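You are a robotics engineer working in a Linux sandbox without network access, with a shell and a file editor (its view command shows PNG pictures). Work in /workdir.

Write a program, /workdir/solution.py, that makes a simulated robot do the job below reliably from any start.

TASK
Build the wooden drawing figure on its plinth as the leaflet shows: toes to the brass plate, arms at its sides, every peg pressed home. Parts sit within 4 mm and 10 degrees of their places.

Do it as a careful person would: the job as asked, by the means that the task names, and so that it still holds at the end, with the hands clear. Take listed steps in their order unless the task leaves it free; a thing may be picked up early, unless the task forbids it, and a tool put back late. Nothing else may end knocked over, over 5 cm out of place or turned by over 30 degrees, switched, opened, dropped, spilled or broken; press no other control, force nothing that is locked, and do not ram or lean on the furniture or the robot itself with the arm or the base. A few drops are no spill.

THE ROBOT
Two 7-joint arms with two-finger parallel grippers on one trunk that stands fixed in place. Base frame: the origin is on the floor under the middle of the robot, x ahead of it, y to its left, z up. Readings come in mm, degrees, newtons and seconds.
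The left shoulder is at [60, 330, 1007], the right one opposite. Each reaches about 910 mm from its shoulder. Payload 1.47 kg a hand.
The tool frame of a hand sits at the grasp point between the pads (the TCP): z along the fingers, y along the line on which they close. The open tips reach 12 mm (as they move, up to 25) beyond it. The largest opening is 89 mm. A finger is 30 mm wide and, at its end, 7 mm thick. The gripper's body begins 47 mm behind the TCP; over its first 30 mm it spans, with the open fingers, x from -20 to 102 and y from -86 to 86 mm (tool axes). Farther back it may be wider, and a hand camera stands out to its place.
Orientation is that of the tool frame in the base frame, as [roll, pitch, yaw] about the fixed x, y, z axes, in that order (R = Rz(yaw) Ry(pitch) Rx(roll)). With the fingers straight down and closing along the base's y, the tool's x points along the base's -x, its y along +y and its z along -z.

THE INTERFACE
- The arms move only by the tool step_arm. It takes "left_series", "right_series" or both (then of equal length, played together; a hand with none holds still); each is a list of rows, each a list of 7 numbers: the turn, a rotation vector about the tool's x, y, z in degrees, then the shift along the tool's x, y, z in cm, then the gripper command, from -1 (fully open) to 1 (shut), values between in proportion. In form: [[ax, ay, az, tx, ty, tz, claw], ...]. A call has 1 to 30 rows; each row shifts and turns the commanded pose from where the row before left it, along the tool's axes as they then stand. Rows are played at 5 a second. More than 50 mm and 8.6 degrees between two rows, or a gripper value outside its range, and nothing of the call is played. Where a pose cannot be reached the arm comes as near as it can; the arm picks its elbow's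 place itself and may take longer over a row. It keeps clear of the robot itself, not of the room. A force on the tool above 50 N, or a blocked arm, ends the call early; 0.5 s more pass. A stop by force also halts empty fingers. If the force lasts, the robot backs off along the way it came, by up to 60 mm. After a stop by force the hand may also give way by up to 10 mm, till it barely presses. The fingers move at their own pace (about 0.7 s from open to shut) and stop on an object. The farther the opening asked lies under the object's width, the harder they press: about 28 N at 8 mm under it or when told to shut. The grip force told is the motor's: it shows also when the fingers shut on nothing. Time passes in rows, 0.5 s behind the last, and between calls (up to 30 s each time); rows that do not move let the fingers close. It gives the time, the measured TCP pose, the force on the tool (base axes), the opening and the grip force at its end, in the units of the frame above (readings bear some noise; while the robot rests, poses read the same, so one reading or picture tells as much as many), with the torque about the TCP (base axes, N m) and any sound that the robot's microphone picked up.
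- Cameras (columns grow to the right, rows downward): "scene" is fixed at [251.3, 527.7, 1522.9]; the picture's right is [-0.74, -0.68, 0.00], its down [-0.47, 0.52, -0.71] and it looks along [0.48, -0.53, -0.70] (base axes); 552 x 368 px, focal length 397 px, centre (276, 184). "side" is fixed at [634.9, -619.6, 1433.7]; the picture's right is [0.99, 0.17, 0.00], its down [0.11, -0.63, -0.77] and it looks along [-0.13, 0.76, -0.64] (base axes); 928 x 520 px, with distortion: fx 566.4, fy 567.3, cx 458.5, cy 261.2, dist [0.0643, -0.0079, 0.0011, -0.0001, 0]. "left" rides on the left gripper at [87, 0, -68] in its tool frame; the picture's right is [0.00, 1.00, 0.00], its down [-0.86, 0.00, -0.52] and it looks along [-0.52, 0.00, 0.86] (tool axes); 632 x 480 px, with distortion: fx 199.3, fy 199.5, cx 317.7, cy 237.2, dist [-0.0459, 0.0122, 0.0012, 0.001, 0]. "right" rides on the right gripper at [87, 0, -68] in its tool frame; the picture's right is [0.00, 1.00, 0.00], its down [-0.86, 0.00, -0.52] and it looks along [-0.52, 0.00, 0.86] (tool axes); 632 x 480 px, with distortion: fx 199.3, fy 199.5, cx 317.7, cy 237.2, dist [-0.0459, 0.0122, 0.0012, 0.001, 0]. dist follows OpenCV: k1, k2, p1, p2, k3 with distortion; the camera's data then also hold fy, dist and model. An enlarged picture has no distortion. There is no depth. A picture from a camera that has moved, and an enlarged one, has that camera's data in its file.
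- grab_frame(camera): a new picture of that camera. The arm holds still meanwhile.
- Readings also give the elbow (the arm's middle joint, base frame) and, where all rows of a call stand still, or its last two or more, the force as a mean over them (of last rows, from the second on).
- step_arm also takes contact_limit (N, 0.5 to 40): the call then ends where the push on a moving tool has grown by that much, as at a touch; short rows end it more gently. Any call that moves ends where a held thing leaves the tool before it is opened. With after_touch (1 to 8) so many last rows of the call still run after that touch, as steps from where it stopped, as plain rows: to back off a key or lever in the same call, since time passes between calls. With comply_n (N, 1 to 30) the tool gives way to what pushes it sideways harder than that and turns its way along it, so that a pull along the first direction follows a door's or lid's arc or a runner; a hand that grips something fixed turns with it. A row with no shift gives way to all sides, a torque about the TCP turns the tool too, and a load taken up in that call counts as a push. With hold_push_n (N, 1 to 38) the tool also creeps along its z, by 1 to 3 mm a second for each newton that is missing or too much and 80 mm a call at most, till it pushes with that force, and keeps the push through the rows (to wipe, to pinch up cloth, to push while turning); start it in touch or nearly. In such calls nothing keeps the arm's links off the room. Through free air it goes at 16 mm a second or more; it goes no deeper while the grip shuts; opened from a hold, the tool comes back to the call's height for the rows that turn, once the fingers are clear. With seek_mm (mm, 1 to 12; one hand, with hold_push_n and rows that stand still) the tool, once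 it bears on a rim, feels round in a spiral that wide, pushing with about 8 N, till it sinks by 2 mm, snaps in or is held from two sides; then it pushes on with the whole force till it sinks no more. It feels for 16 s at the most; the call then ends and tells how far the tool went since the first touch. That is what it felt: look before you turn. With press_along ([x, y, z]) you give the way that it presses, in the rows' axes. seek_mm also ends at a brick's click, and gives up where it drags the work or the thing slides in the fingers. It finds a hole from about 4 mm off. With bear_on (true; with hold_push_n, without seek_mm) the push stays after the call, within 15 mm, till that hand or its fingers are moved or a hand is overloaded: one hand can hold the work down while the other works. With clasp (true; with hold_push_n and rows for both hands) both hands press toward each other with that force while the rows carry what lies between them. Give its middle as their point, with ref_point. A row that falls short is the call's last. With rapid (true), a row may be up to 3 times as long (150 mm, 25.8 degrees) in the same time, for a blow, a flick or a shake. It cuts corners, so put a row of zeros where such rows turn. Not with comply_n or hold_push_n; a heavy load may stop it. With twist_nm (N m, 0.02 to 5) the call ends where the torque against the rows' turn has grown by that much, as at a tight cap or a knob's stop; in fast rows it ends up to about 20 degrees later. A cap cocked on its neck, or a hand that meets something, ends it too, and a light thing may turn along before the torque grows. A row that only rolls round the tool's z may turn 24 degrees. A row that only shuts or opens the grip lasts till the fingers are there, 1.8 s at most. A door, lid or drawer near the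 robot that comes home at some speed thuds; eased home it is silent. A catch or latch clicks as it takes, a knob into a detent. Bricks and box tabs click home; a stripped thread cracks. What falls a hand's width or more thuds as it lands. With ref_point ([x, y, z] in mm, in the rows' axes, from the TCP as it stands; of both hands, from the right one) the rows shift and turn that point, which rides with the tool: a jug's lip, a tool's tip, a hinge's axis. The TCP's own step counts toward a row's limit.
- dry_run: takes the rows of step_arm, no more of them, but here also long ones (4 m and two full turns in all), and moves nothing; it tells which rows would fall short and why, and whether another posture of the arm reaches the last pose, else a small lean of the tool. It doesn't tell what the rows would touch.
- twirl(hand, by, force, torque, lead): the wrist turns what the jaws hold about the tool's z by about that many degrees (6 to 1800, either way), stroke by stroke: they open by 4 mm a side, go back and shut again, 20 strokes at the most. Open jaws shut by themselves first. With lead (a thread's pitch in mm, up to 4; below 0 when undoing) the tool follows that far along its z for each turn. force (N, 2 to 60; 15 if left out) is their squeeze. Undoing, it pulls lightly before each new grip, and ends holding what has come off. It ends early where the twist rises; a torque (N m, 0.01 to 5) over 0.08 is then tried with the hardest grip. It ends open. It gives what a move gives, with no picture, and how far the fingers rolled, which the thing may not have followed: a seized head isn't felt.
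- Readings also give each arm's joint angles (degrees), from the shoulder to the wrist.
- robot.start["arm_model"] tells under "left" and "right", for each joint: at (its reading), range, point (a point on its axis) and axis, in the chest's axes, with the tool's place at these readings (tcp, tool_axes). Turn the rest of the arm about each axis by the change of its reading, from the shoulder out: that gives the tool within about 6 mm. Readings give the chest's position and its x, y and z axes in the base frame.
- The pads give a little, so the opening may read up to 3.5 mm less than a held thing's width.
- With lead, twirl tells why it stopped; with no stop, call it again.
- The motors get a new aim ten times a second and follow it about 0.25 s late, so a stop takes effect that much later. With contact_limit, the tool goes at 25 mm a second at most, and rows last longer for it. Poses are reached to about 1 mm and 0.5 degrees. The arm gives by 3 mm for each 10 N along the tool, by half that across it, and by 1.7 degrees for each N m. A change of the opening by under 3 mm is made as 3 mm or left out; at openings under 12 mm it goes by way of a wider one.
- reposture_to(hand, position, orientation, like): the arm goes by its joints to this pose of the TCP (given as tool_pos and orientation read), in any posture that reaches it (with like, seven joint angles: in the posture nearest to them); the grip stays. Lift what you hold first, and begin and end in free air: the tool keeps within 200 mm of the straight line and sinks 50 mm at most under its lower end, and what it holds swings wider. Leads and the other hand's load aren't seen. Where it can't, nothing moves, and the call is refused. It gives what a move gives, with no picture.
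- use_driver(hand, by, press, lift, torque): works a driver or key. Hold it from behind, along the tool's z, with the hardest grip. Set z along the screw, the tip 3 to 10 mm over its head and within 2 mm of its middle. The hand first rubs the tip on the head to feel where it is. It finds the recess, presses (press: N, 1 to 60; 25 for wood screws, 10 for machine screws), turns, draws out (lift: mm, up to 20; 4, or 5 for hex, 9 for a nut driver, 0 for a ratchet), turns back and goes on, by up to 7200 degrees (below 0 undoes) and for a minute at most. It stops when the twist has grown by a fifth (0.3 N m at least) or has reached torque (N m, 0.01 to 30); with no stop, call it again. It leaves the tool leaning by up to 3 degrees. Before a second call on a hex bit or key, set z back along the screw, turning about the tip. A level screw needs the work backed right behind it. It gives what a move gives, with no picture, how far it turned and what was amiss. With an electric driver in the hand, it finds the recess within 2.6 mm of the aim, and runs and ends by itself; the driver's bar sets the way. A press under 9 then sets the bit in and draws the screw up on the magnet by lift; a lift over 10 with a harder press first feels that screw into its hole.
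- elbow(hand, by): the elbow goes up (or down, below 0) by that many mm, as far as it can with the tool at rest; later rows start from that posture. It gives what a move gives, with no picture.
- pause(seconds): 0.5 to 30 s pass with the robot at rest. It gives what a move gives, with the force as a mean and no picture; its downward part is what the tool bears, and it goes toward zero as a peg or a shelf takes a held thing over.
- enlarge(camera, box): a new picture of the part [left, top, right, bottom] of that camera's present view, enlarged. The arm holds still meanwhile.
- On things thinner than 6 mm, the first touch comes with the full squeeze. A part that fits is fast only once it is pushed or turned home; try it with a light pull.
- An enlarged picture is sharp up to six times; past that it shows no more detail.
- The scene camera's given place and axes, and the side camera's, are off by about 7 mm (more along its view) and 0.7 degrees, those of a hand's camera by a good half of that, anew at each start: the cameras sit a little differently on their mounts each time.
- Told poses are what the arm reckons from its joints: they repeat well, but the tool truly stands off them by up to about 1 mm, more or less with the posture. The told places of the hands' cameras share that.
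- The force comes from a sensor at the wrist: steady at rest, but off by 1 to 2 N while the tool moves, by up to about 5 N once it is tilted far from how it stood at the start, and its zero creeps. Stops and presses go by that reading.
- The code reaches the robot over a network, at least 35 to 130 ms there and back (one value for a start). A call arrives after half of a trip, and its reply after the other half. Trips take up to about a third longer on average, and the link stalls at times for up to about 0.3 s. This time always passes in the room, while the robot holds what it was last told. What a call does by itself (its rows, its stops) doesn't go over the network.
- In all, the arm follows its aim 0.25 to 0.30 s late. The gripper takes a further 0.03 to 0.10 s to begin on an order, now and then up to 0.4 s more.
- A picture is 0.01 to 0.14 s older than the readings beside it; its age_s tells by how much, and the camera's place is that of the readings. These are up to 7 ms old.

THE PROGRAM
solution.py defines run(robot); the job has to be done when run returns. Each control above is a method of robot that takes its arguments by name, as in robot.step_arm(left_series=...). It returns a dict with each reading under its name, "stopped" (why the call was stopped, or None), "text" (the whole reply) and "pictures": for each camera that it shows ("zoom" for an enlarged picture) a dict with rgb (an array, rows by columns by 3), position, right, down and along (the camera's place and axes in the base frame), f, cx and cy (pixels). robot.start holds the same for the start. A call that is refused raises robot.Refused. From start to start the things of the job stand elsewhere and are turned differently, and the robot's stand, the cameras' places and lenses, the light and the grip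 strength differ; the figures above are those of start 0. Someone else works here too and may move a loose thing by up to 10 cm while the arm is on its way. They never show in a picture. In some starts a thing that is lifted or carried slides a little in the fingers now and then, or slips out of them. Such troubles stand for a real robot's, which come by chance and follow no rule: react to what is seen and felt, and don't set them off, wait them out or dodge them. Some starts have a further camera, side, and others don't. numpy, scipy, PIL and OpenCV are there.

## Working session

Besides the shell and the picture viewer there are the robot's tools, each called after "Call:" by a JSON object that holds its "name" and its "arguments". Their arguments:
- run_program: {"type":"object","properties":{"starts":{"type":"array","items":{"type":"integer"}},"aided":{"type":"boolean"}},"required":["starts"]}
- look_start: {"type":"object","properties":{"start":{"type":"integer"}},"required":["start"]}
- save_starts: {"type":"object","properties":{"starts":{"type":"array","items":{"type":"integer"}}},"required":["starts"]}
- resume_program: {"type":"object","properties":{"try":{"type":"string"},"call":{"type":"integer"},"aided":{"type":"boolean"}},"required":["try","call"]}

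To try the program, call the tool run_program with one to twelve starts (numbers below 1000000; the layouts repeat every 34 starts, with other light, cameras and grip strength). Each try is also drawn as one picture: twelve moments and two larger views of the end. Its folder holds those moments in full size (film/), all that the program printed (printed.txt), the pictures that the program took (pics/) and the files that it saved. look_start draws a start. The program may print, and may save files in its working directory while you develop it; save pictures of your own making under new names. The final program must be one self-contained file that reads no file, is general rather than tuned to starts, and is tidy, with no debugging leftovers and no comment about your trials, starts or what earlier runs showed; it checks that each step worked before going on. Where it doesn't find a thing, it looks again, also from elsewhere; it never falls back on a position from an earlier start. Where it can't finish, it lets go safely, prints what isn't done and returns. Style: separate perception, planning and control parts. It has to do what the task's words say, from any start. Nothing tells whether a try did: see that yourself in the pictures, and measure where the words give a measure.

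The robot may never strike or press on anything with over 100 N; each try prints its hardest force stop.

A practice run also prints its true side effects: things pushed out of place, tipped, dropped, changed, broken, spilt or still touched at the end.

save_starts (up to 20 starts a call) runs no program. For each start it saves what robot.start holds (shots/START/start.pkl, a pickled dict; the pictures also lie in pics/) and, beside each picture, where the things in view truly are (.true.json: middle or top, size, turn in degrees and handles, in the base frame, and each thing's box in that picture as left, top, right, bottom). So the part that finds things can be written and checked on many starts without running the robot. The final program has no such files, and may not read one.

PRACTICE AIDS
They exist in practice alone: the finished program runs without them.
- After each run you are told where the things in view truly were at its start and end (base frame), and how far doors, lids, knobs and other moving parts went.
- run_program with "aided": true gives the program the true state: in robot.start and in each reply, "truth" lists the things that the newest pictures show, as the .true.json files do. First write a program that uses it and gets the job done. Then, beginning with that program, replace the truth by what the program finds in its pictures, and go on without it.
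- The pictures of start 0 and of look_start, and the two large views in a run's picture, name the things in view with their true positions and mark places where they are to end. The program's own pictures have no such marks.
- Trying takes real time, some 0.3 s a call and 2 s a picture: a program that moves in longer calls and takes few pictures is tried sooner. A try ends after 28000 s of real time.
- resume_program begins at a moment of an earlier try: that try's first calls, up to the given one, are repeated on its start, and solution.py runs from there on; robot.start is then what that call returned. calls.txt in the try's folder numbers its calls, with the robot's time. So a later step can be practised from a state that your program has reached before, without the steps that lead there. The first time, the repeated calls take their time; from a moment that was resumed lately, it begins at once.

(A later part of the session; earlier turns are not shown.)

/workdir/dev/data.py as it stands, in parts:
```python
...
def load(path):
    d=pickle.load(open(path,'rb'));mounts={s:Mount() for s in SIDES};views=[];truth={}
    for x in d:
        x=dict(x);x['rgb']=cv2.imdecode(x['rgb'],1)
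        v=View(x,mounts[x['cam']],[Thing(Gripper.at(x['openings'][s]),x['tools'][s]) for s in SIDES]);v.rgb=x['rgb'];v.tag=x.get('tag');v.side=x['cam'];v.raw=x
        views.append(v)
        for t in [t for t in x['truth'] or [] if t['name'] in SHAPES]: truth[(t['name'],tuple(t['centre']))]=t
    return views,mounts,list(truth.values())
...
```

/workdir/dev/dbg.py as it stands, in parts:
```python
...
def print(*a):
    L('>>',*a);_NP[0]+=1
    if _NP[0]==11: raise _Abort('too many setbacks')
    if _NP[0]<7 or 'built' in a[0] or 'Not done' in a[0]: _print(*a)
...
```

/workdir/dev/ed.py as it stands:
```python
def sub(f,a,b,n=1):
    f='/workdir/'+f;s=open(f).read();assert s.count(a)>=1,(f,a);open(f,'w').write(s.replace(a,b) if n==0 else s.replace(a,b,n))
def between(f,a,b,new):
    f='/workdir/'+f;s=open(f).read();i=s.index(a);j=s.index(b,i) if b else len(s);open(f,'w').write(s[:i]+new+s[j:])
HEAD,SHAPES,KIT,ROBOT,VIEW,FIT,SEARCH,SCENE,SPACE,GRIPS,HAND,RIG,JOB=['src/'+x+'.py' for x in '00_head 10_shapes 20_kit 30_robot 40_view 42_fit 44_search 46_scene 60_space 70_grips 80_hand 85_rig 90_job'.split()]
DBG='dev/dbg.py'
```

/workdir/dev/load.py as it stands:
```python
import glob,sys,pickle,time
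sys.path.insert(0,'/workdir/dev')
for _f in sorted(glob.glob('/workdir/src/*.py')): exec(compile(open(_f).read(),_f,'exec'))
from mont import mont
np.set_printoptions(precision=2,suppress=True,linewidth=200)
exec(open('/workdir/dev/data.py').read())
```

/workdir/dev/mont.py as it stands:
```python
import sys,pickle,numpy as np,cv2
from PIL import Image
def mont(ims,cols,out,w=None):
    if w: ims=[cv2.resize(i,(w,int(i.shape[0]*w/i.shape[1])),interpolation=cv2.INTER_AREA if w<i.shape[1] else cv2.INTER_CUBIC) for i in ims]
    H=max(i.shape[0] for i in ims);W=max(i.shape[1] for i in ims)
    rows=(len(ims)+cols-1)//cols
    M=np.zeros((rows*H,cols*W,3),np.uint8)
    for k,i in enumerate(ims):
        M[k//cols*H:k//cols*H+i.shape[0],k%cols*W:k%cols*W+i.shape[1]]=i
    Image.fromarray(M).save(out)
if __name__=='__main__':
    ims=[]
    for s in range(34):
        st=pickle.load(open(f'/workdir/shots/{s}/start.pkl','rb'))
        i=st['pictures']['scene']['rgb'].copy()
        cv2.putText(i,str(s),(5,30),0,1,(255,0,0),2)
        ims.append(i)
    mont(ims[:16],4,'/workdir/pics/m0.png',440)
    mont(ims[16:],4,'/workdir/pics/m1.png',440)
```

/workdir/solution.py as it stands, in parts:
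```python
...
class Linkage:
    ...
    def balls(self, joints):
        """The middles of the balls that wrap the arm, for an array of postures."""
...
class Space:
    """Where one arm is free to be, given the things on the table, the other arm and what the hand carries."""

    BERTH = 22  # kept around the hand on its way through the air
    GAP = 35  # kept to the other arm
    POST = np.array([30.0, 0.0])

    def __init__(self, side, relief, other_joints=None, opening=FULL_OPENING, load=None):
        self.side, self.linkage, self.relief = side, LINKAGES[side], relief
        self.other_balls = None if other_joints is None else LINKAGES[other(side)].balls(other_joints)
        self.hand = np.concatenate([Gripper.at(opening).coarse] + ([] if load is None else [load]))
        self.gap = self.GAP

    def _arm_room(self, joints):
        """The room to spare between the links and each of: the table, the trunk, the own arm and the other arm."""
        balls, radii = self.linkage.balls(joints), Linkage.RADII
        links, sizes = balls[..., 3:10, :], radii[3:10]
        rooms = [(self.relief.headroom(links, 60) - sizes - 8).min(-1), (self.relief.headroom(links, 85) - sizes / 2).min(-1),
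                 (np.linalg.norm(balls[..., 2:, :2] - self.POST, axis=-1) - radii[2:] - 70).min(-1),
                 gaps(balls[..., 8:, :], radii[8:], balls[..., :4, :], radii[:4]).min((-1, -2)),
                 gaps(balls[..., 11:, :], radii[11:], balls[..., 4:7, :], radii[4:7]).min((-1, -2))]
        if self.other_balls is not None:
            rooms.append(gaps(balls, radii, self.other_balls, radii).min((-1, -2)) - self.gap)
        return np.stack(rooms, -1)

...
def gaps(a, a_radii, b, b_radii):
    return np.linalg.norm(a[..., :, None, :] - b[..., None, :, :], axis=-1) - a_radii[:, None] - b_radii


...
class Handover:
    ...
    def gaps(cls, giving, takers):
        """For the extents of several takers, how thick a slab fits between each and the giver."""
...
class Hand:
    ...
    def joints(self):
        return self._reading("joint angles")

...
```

Call:
{"name": "run_program", "arguments": {"starts": [3020,3054], "aided": true}}

```text
start 3020: the program ran to its end; ended at 1662 s after 1315 calls; force stops 0; side effects: none; picture: runs/058_start3020/film.png
truly, at the start (base frame, mm): figure plinth middle [543.0, 47.0, 749.0], turned 161.0 degrees; wooden pelvis middle [578.0, -106.0, 770.0], turned -91.0 degrees; wooden arm middle [644.0, -118.0, 840.0], turned 89.0 degrees; wooden arm middle [642.0, -177.0, 840.0], turned -91.0 degrees; wooden foot middle [597.0, 330.0, 749.0], turned -146.0 degrees; wooden shin middle [565.0, 270.0, 785.0], turned -90.0 degrees; wooden thigh middle [677.0, 281.0, 767.0], turned 78.0 degrees; wooden foot middle [463.0, 171.0, 749.0], turned 152.0 degrees; wooden shin middle [620.0, 190.0, 785.0], turned -90.0 degrees; wooden thigh middle [565.0, 190.0, 786.0], turned -90.0 degrees; waist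 ball middle [481.0, -95.0, 755.0], turned 164.0 degrees; wooden chest piece middle [621.0, -251.0, 763.0], turned -162.0 degrees; wooden neck middle [519.0, -145.0, 760.0], turned -91.0 degrees; wooden head middle [518.0, -200.0, 771.0], turned -91.0 degrees; leg board middle [565.0, 230.0, 748.0], turned -90.0 degrees; figure leaflet middle [782.0, 230.0, 873.0], turned -90.0 degrees
truly, at the end (base frame, mm): figure plinth middle [543.0, 48.0, 749.0], turned 161.0 degrees; wooden pelvis middle [543.0, 48.0, 923.0], turned -20.0 degrees; wooden arm middle [571.0, 39.0, 956.0], turned -18.0 degrees; wooden arm middle [514.0, 57.0, 956.0], turned 161.0 degrees; wooden foot middle [531.0, 63.0, 765.0], turned 161.0 degrees; wooden shin middle [558.0, 42.0, 808.0], turned -109.0 degrees; wooden thigh middle [527.0, 53.0, 873.0], turned 87.0 degrees; wooden foot middle [562.0, 52.0, 765.0], turned 159.0 degrees; wooden shin middle [528.0, 53.0, 808.0], turned -49.0 degrees; wooden thigh middle [558.0, 42.0, 873.0], turned -124.0 degrees; waist ball middle [543.0, 48.0, 950.0], turned 115.0 degrees; wooden chest piece middle [543.0, 48.0, 991.0], turned 163.0 degrees; wooden neck middle [543.0, 48.0, 1022.0], turned -32.0 degrees; wooden head middle [542.0, 48.0, 1048.0], turned -67.0 degrees; leg board middle [565.0, 230.0, 748.0], turned -90.0 degrees
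arm: the left hand can't reach so far
The figure is built.

start 3054: the program ran to its end; ended at 1687 s after 1276 calls; force stops 0; side effects: none; picture: runs/058_start3054/film.png
truly, at the start (base frame, mm): figure plinth middle [543.0, 47.0, 749.0], turned 161.0 degrees; wooden pelvis middle [578.0, -106.0, 770.0], turned -91.0 degrees; wooden arm middle [644.0, -118.0, 840.0], turned 89.0 degrees; wooden arm middle [642.0, -177.0, 840.0], turned -91.0 degrees; wooden foot middle [597.0, 330.0, 749.0], turned -146.0 degrees; wooden shin middle [565.0, 270.0, 785.0], turned -90.0 degrees; wooden thigh middle [677.0, 281.0, 767.0], turned 78.0 degrees; wooden foot middle [463.0, 171.0, 749.0], turned 152.0 degrees; wooden shin middle [620.0, 190.0, 785.0], turned -90.0 degrees; wooden thigh middle [565.0, 190.0, 786.0], turned -90.0 degrees; waist ball middle [481.0, -95.0, 755.0], turned 164.0 degrees; wooden chest piece middle [621.0, -251.0, 763.0], turned -162.0 degrees; wooden neck middle [519.0, -145.0, 760.0], turned -91.0 degrees; wooden head middle [518.0, -200.0, 771.0], turned -91.0 degrees; leg board middle [565.0, 230.0, 748.0], turned -90.0 degrees; trunk board middle [577.0, -146.0, 821.0], turned -91.0 degrees
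truly, at the end (base frame, mm): figure plinth middle [543.0, 47.0, 749.0], turned 161.0 degrees; wooden pelvis middle [543.0, 48.0, 923.0], turned -19.0 degrees; wooden arm middle [571.0, 39.0, 956.0], turned -17.0 degrees; wooden arm middle [514.0, 57.0, 956.0], turned 161.0 degrees; wooden foot middle [531.0, 63.0, 765.0], turned 161.0 degrees; wooden shin middle [558.0, 42.0, 808.0], turned -109.0 degrees; wooden thigh middle [528.0, 53.0, 873.0], turned 83.0 degrees; wooden foot middle [562.0, 52.0, 765.0], turned 160.0 degrees; wooden shin middle [528.0, 53.0, 808.0], turned -49.0 degrees; wooden thigh middle [558.0, 42.0, 873.0], turned -109.0 degrees; waist ball middle [543.0, 48.0, 950.0], turned -172.0 degrees; wooden chest piece middle [543.0, 48.0, 991.0], turned 161.0 degrees; wooden neck middle [543.0, 48.0, 1022.0], turned -63.0 degrees; wooden head middle [543.0, 48.0, 1048.0], turned -80.0 degrees; leg board middle [565.0, 230.0, 748.0], turned -90.0 degrees
arm: the left hand can't reach so far
arm: the left hand can't reach so far
The figure is built.
```

```bash
cd /workdir; cat src/*.py > solution.py; for r in runs/058_*; do echo $r; sed -n '/DONE pelvis/,/DONE waist/p' $r/log.txt | grep -v STATE | cut -c1-170 | head -36; done
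```

```text
runs/058_start3020
 914 DONE pelvis
 914 PLAN waist ball lean 111 [482. -94. 755.] right MOVE cost 0.87 w 27.97 open 43.97 tilt 0 cpu 5
 938 recheck waist ball 0.73 [-0.3  0.5 -0. ] [0. 0. 0.] v 90
 942 creep right [0.9 0.4 0. ] F [0.2 0.2 0.3] 
 944 shut right 28.10
 946 LAY
 957 creep right [-0.1  0.2 -0.6] F [ 0.3 -0.6  0.4] 
 968   match waist ball 0.80 [ 516. -306.  752.] [ 520. -313.  752.] lean 54 [91, 92]
 968 PLAN waist ball lean 54 [ 520. -313.  752.] right direct cost 0.93 w 28.10 open 44.10 tilt 24 cpu 3
 978 recheck waist ball 0.82 [-0.7  0.4  0.2] [-0.4  0.1  0. ] v 93
 982 creep right [-0.2  0.2 -0.1] F [ 0.3 -0.4  0.1] 
 983 shut right 27.70
 986 held waist ball 0.85 [ 0.  -0.7  0. ] [-1.   0.3  0.5] v [94] cpu 0
 986 placing ('right', 1.2, array([ 0.5, -0.2, -0.9]))
1004 creep right [-0.6  0.6 -0.3] F [-0.4 -0.2  0.5] 
1026 held waist ball 0.43 [ 0.1 -0.8 -1. ] [ 4.4  0.7 -3.1] v [95, 96, 97] cpu 0
1026 figure [ 0.9 -0.4  1.2] 0.82 0.87 0.86 dev [0.1 0.2 0.8] v [95, 96, 97] eyes [(161, 26), (60, 15), (140, 15)]
1028 creep right [-0.7 -0.2  0.9] F [0.  0.  0.2] 
1043 held waist ball 0.88 [-0.5  0.   0.5] [ 0.  -0.3 -0.3] v [98, 99, 100] cpu 0
1043 figure [-0.1 -0.1  0.1] 0.83 0.87 0.87 dev [-0.   0.2  0.5] v [98, 99, 100] eyes [(162, 26), (140, 15), (60, 15)]
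1045 creep right [ 0.4 -0.2 -0.8] F [0.2 0.1 0. ] 
1048 creep right [-0.2  0.1  1.7] F [ 0.  -0.3  2.4] 
1055 press 22 5.2:5 4.2:8 3.4:11 3.1:15 3.0:19 3.0:22 3.2:1 lat 0.9 off [-0.7 -0.5]
1055 held waist ball 0.71 [-0.1  0.4  0.1] [ 0.1 -0.3  0. ] v [101, 102] cpu 0
1055 figure [0.1 0.1 0. ] 0.81 0.77 0.75 dev [-0.   0.3  0.3] v [101, 102] eyes [(162, 18), (60, 15)]
1058 seated waist ball 0.85 [-0.3 -0.4  0.9] [-0.3  0.1 -0. ] v [103, 104]
1058 check waist ball dz 0.9 yaw 0.0 v 104 0.83 cam [-0.1 -0.   0.1]
1061 shut left 0.00
1074 figure [ 0.2  1.6 -0.6] 0.69 0.78 dev [-1.5 -0.5  0.6] v [105] eyes [(26, 54)]
1079 creep left [ 1.  -0.1  0. ] F [-0.2  0.   0.2] 
1086    ! step_arm heard: snap 
1087 press 15 4.5:1 4.4:3 4.3:6 4.2:8 4.2:11 4.1:14 3.1:15* 3.3:1 lat 0.8 off [-0.1  0.2]
1088 DONE waist ball
runs/058_start3054
 937 DONE pelvis
 937 PLAN waist ball lean 111 [480. -93. 755.] right direct cost 5.29 w 28.10 open 44.10 tilt 16 cpu 3
 953 recheck waist ball 0.86 [ 0.8 -1.4  0. ] [-0.2  0.1  0.1] v 90
 957 creep right [ 0.3  1.2 -0.4] F [ 0.  -0.1 -0.1] 
 958 shut right 27.20
 961 held waist ball 0.87 [-0.7 -0.3 -0.1] [-0.5 -0.3 -1.9] v [91] cpu 0
 961 placing ('right', 1.8, array([ 1. , -0.1,  0.3]))
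 976 creep right [0.4 0.5 0.9] F [-0.2  0.3 -0.2] 
 996 held waist ball 0.49 [-0.7  0.1  1.5] [0.1 0.5 0.4] v [92, 93, 94] cpu 0
 996 figure [-0.9  2.3  0.8] 0.79 0.91 0.89 dev [0.1 0.6 0.7] v [92, 93, 94] eyes [(170, -45), (-179, 43), (60, 17)]
 999 creep right [-0.5 -0.3 -0.6] F [0.  0.1 0.2] 
1002 creep right [ 0.4  0.1 -0.2] F [-0.3  0.1 -0.1] 
1007    ! step_arm heard: snap 
1008 press 17 3.3:2 3.2:7 3.1:10 3.0:14 1.5:17* 1.6:3 lat 0.9 off [0.5 0.1]
1011 seated waist ball 0.82 [-0.1 -0.   0.1] [-0.2  0.1  0. ] v [95, 96]
1011 check waist ball dz 0.1 yaw 0.0 v 96 0.82 cam [-0.3  0.1 -0. ]
1011 DONE waist ball
```

```bash
cd /workdir; for r in runs/058_*; do echo $r; grep -v "STATE\| figure \|  match" $r/log.txt | grep -B9 -A7 "reach so far" | cut -c1-150 | head -48; done; grep -l "reach so far" runs/*/printed.txt | tr '\n' ' '
```

```text
runs/058_start3020
1357 DONE right arm
1357 PLAN arm lean 1 [ 643. -178.  841.] right direct cost 0.88 w 19.60 open 35.60 tilt 31 cpu 2
1367 recheck arm 0.67 [-0.3 -0.1 -0.2] [0.1 0.  1. ] v 133
1372 creep right [-0.4 -0.3 -0.1] F [ 0.5 -0.1 -0.2] 
1372 shut right 19.10
1376 held arm 0.78 [0.  0.4 0.2] [0.1 0.8 1. ] v [134] cpu 0
1376 placing ('right', 1.2, array([ 0.5, -0.2, -0.9]))
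1395 creep right [ 0.2  0.5 -0.3] F [0.4 0.1 0.6] 
1417    REFUSED reposture_to reposture_to was refused: it found no way there; nothing moved left [  -5.8  -71.2   75.3  168.9 -149.9   22.2 -140. ] [ 
1424 >> arm: the left hand can't reach so far
1425 LAY
1435 creep right [0.8 0.6 0.5] F [ 0.3 -0.2 -0.2] 
1462 PLAN arm lean 80 [ 564. -306.  747.] right direct cost 0.38 w 19.60 open 35.60 tilt 35 cpu 2
1477 recheck arm 0.81 [-0.6  1.   0.2] [-0.2  0.  -0.1] v 139
1482 creep right [0.2 0.5 0. ] F [ 0.  -0.1  0.5] 
1483 shut right 19.10
1485 held arm 0.82 [ 0.5 -0.4  0.1] [-1.5  2.5 -0.6] v [140] cpu 0
runs/058_start3054
1276 recheck arm 0.71 [ 0.3  1.1 -0.2] [0.2 0.  0.3] v 124
1281 creep right [ 0.  -0.1 -0.4] F [ 0.2  0.  -0.2] 
1282 shut right 19.30
1286 held arm 0.74 [ 0.5 -0.1  0.4] [ 0.7  0.7 -0.9] v [125] cpu 0
1286 placing ('right', 1.2, array([ 0.5, -0.2, -0.9]))
1306 creep right [-0.8  0.   0. ] F [ 0.1 -0.1 -0.1] 
1328    REFUSED reposture_to reposture_to was refused: it found no way there; nothing moved left [ -29.   -40.4   86.5  168.7 -131.    32.1 -151.9] [ 
1331    REFUSED reposture_to reposture_to was refused: it found no way there; nothing moved left [ -18.3  -63.9   85.1  167.2 -143.8   21.4 -136.2] [ 
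1336    REFUSED reposture_to reposture_to was refused: it found no way there; nothing moved left [ -12.7  -77.4   87.9  166.  -156.9   17.  -117.2] [ 
1342 >> arm: the left hand can't reach so far
1344 LAY
1358 creep right [ 0.2 -0.3  0.6] F [0.6 0.5 0.7] 
1361    REFUSED reposture_to reposture_to was refused: it found no way there; nothing moved left [  -9.4  -78.4   98.5  167.2 -164.6   11.2  -74.8] [ 
1367 >> arm: the left hand can't reach so far
1376    REFUSED reposture_to reposture_to was refused: it found no way there; nothing moved left [ -11.8  -93.3   93.8  168.3 -140.4   43.9  -29. ] [ 
1488 surveyed cpu 17 missing [] plinth [542.6  47.6] 161.0 leaflet [783. 230.] -90
1488 PLAN arm lean 80 [ 559. -311.  747.] right direct cost 0.39 w 19.60 open 35.60 tilt 35 cpu 2
1504 recheck arm 0.80 [-1.4 -0.3  0.1] [ 0.2 -0.3 -0.1] v 138
1508 creep right [-1.1  0.  -1. ] F [0.1 0.2 0.1] 
1510 shut right 19.30
1512 held arm 0.90 [1.2 0.  0.4] [ 0.1  1.  -0. ] v [139] cpu 0
runs/058_start3020/printed.txt runs/058_start3054/printed.txt 
```

```bash
cd /workdir; grep -h REFUSED runs/058_*/log.txt | cut -c75-300; grep -h REFUSED runs/04[0-7]_*/log.txt | cut -c1-6,38-230 | head -12; grep -n "class Linkage" -A32 src/30_robot.py | cut -c1-150; grep -n "def slack" -A5 src/30_robot.py; grep -n "def viewpoints" -A30 src/70_grips.py
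```

```text
re; nothing moved left [  -5.8  -71.2   75.3  168.9 -149.9   22.2 -140. ] [  -8.1  -55.6   71.6  166.9 -127.8   31.4 -139.6] [ 30.6  11.9  27.9  93.6 -36.   72.3  86.1] gap 59
re; nothing moved left [ -29.   -40.4   86.5  168.7 -131.    32.1 -151.9] [ -28.9  -34.    66.3  162.4 -120.8   38.3 -156.1] [ 41.9  11.3  15.2  93.2 -33.1  71.9  85.8] gap 59
re; nothing moved left [ -18.3  -63.9   85.1  167.2 -143.8   21.4 -136.2] [ -30.6  -54.8   93.7  165.8 -136.5   21.7 -135.5] [ 41.9  11.3  15.2  93.2 -33.1  71.9  85.8] gap 132
re; nothing moved left [ -12.7  -77.4   87.9  166.  -156.9   17.  -117.2] [ -19.3  -81.8   99.3  163.3 -162.7   12.9  -97.5] [ 41.9  11.3  15.2  93.2 -33.1  71.9  85.8] gap 91
re; nothing moved left [  -9.4  -78.4   98.5  167.2 -164.6   11.2  -74.8] [ -16.1  -90.   105.2  162.7 -175.6   11.8  -76.8] [  14.1    6.4   -3.4  148.  -124.5   25.4  -29.6] gap 235
re; nothing moved left [ -11.8  -93.3   93.8  168.3 -140.4   43.9  -29. ] [ -14.1  -89.1   97.8  165.7 -156.6   28.4  -56.8] [ -7.1 -52.8  -3.4 142.2   0.4  71.   -9.8] gap 319
1128   no way there; nothing moved left [-88.1  10.2  56.4 166.5 140.5 133.5 119.9] [-71.1   4.6  45.1 160.3 127.3 118.8 119. ] [ 64.2  17.8 -16.9 107.3 -47.9  58.8 107.4] gap 128
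 913   no way there; nothing moved left [ 51.4  14.5  14.9  87.5 -56.5  80.3 -83. ] [ 52.8  22.6  17.2  73.4 -59.1  85.8 -86.6] [ 59.1  61.  -14.2  60.2 -80.2 112.1 115.7] gap 68
76:class Linkage:
77-    """The kinematics of one arm."""
78-
79-    UPPER, FORE, HAND = np.array([[52.5, 0, 293], [-77.5, 0, 342.5], [-76, 0, 246.8]])
80-    FLIP = np.diag([-1.0, -1, 1])
81-    LIMITS = np.array([(-175, 175), (-116, 118), (-175, 175), (-3, 181), (-175, 175), (-95, 178), (-175, 175)], float)
82-    SOFTNESS = np.array([0.7, 0.9, 1.25, 1.15, 1.0, 1.4, 1.4]) * 1e-6  # of the joints, in radians for each N mm
83-    RADII = np.array([75, 80, 70, 65, 75, 65, 55, 55, 68, 52, 48, 58, 52, 30, 42, 42, 24])  # of the balls that wrap it
84-    HAND_BALLS = np.array([(0, 0, -175), (0, 0, -115), (0, 0, -60), EYE + (3, 0, -14), (0, 48, -45), (0, -48, -45),
85-                           (0, 0, 0)])
86-
87-    def __init__(self, side):
88-        self.shoulder = np.array([60.0, 330 if side == "left" else -330, 1007])
89-        self.signs = np.array([-1, 1, -1, 1, -1, 1, -1] if side == "left" else [1] * 7)
90-
91-    def links(self, joints):
92-        """The rotations after joints 3, 4, 6 and 7, and the places of elbow, wrist and TCP."""
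93-        a = np.moveaxis(np.radians(joints) * self.signs, -1, 0)
94-        upper = about(2, a[0]) @ about(1, a[1]) @ about(2, a[2])
95-        fore = upper @ about(1, a[3])
96-        hand = fore @ about(2, a[4]) @ about(1, a[5])
97-        elbow = self.shoulder + upper @ self.UPPER
98-        wrist = elbow + fore @ self.FORE
99-        return upper, fore, hand, hand @ about(2, a[6]) @ self.FLIP, elbow, wrist, wrist + hand @ self.HAND
100-
101-    def tool(self, joints):
102-        links = self.links(joints)
103-        return pose(links[3], links[6])
104-
105-    def balls(self, joints):
106-        """The middles of the balls that wrap the arm, for an array of postures."""
107-        upper, fore, hand, tool, elbow, wrist, tcp = self.links(joints)
108-        base = np.zeros_like(elbow) + self.shoulder
141:    def slack(self, joints):
142-        """How far the joint that is nearest to one of its ends is from it."""
143-        return np.minimum(joints - self.LIMITS[:, 0], self.LIMITS[:, 1] - joints).min(-1)
144-
145-    def jacobian(self, joints):
146-        *_, tool, _, _, tcp = self.links(joints + np.vstack([np.zeros(7), np.eye(7) * 0.01]))
456:def viewpoints(space, now, probes, covers, elevations, other_eyes=()):
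457-    """Postures from which the camera sees most of some points, and across the lines of sight of other eyes; the best first."""
458-    target, options, found = probes.mean(0), [], []
459-    for azimuth, elevation in itertools.product(range(0, 360, 20), elevations):
460-        direction = bearing(azimuth, elevation)
461-        cost = 8 * hidden(probes, target + 250 * direction, covers, -0.5).mean()
462-        cost += 5 * max((abs(direction @ unit(eye - target)) for eye in other_eyes), default=0) ** 2
463-        options += [(cost + distance / 90, direction, distance) for distance in (170, 220, 290, 380)]
464-    for cost, direction, distance in sorted(options, key=lambda option: option[0]):
465-        while found and found[0][0] < cost + 1:
466-            yield found.pop(0)[1]
467-        for roll in range(0, 360, 60):
468-            tool = camera_pose(target + distance * direction, target, turn(direction, roll) @ Z)
469-            if space.within_reach(tool) and not space.rise_needed(tool):
470-                joints, effort = space.posture(tool, now)
471-                if joints is not None:
472-                    bisect.insort(found, (cost + 0.3 * effort, joints), key=lambda option: option[0])
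473-    yield from (joints for _, joints in found)
```

```bash
cd /workdir; cat > dev/q7.py <<'E'
import pickle,glob,numpy as np
np.set_printoptions(precision=0,suppress=True,linewidth=200)
exec(open('/workdir/dev/load.py').read())
A=[]
for p in sorted(glob.glob('/workdir/runs/0[45]*/dump.pkl')):
    d=pickle.load(open(p,'rb'))
    for r in d.get('rep',[]): A.append((p.split('/')[3],r[1],r[2],r[3],r[6]))
print(len(A))
q=np.array([a[3] for a in A]);ref=np.array([a[4] is None for a in A])
for lo,hi in ((0,140),(140,150),(150,155),(155,158),(158,160),(160,162),(162,164),(164,166),(166,168),(168,181)):
    m=(q[:,3]>=lo)&(q[:,3]<hi);print(lo,hi,m.sum(),'refused',ref[m].sum(),'runs',len({a[0] for a,k in zip(A,m) if k}))
E
python3 dev/q7.py
```

```text
26403
0 140 21746 refused 1 runs 42
140 150 3700 refused 0 runs 42
150 155 447 refused 0 runs 38
155 158 187 refused 0 runs 33
158 160 99 refused 0 runs 34
160 162 57 refused 0 runs 27
162 164 64 refused 0 runs 25
164 166 44 refused 1 runs 18
166 168 20 refused 3 runs 11
168 181 39 refused 3 runs 18
```

```bash
cd /workdir; python3 - <<'E'
exec(open('/workdir/dev/ed.py').read())
sub(SPACE,'''    GAP = 35  # kept to the other arm
''','''    GAP = 35  # kept to the other arm
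    FOLD = 163  # the most that the elbow is bent
''')
sub(SPACE,'''                 gaps(balls[..., 11:, :], radii[11:], balls[..., 4:7, :], radii[4:7]).min((-1, -2))]
''','''                 gaps(balls[..., 11:, :], radii[11:], balls[..., 4:7, :], radii[4:7]).min((-1, -2)),
                 3 * (self.FOLD - joints[..., 3])]
''')
E
grep -n "_arm_room\|_room(" src/*.py | cut -c1-150; cat src/*.py > solution.py; cp solution.py final/v5.py; python3 -c "import solution"
```

```text
src/60_space.py:72:    def _arm_room(self, joints):
src/60_space.py:85:    def _room(self, joints):
src/60_space.py:90:        return np.concatenate([self._arm_room(joints), below], -1)
src/60_space.py:93:        return (self._arm_room(joints) > 0).all(-1)
src/60_space.py:123:        room = self._room(np.linspace(a, b, count + 1))
src/60_space.py:129:        if self._room(goal).min() < -self.gap:
src/60_space.py:142:            free = node is not None and self.linkage.slack(node) >= 8 and self._room(node).min() >= 0
```

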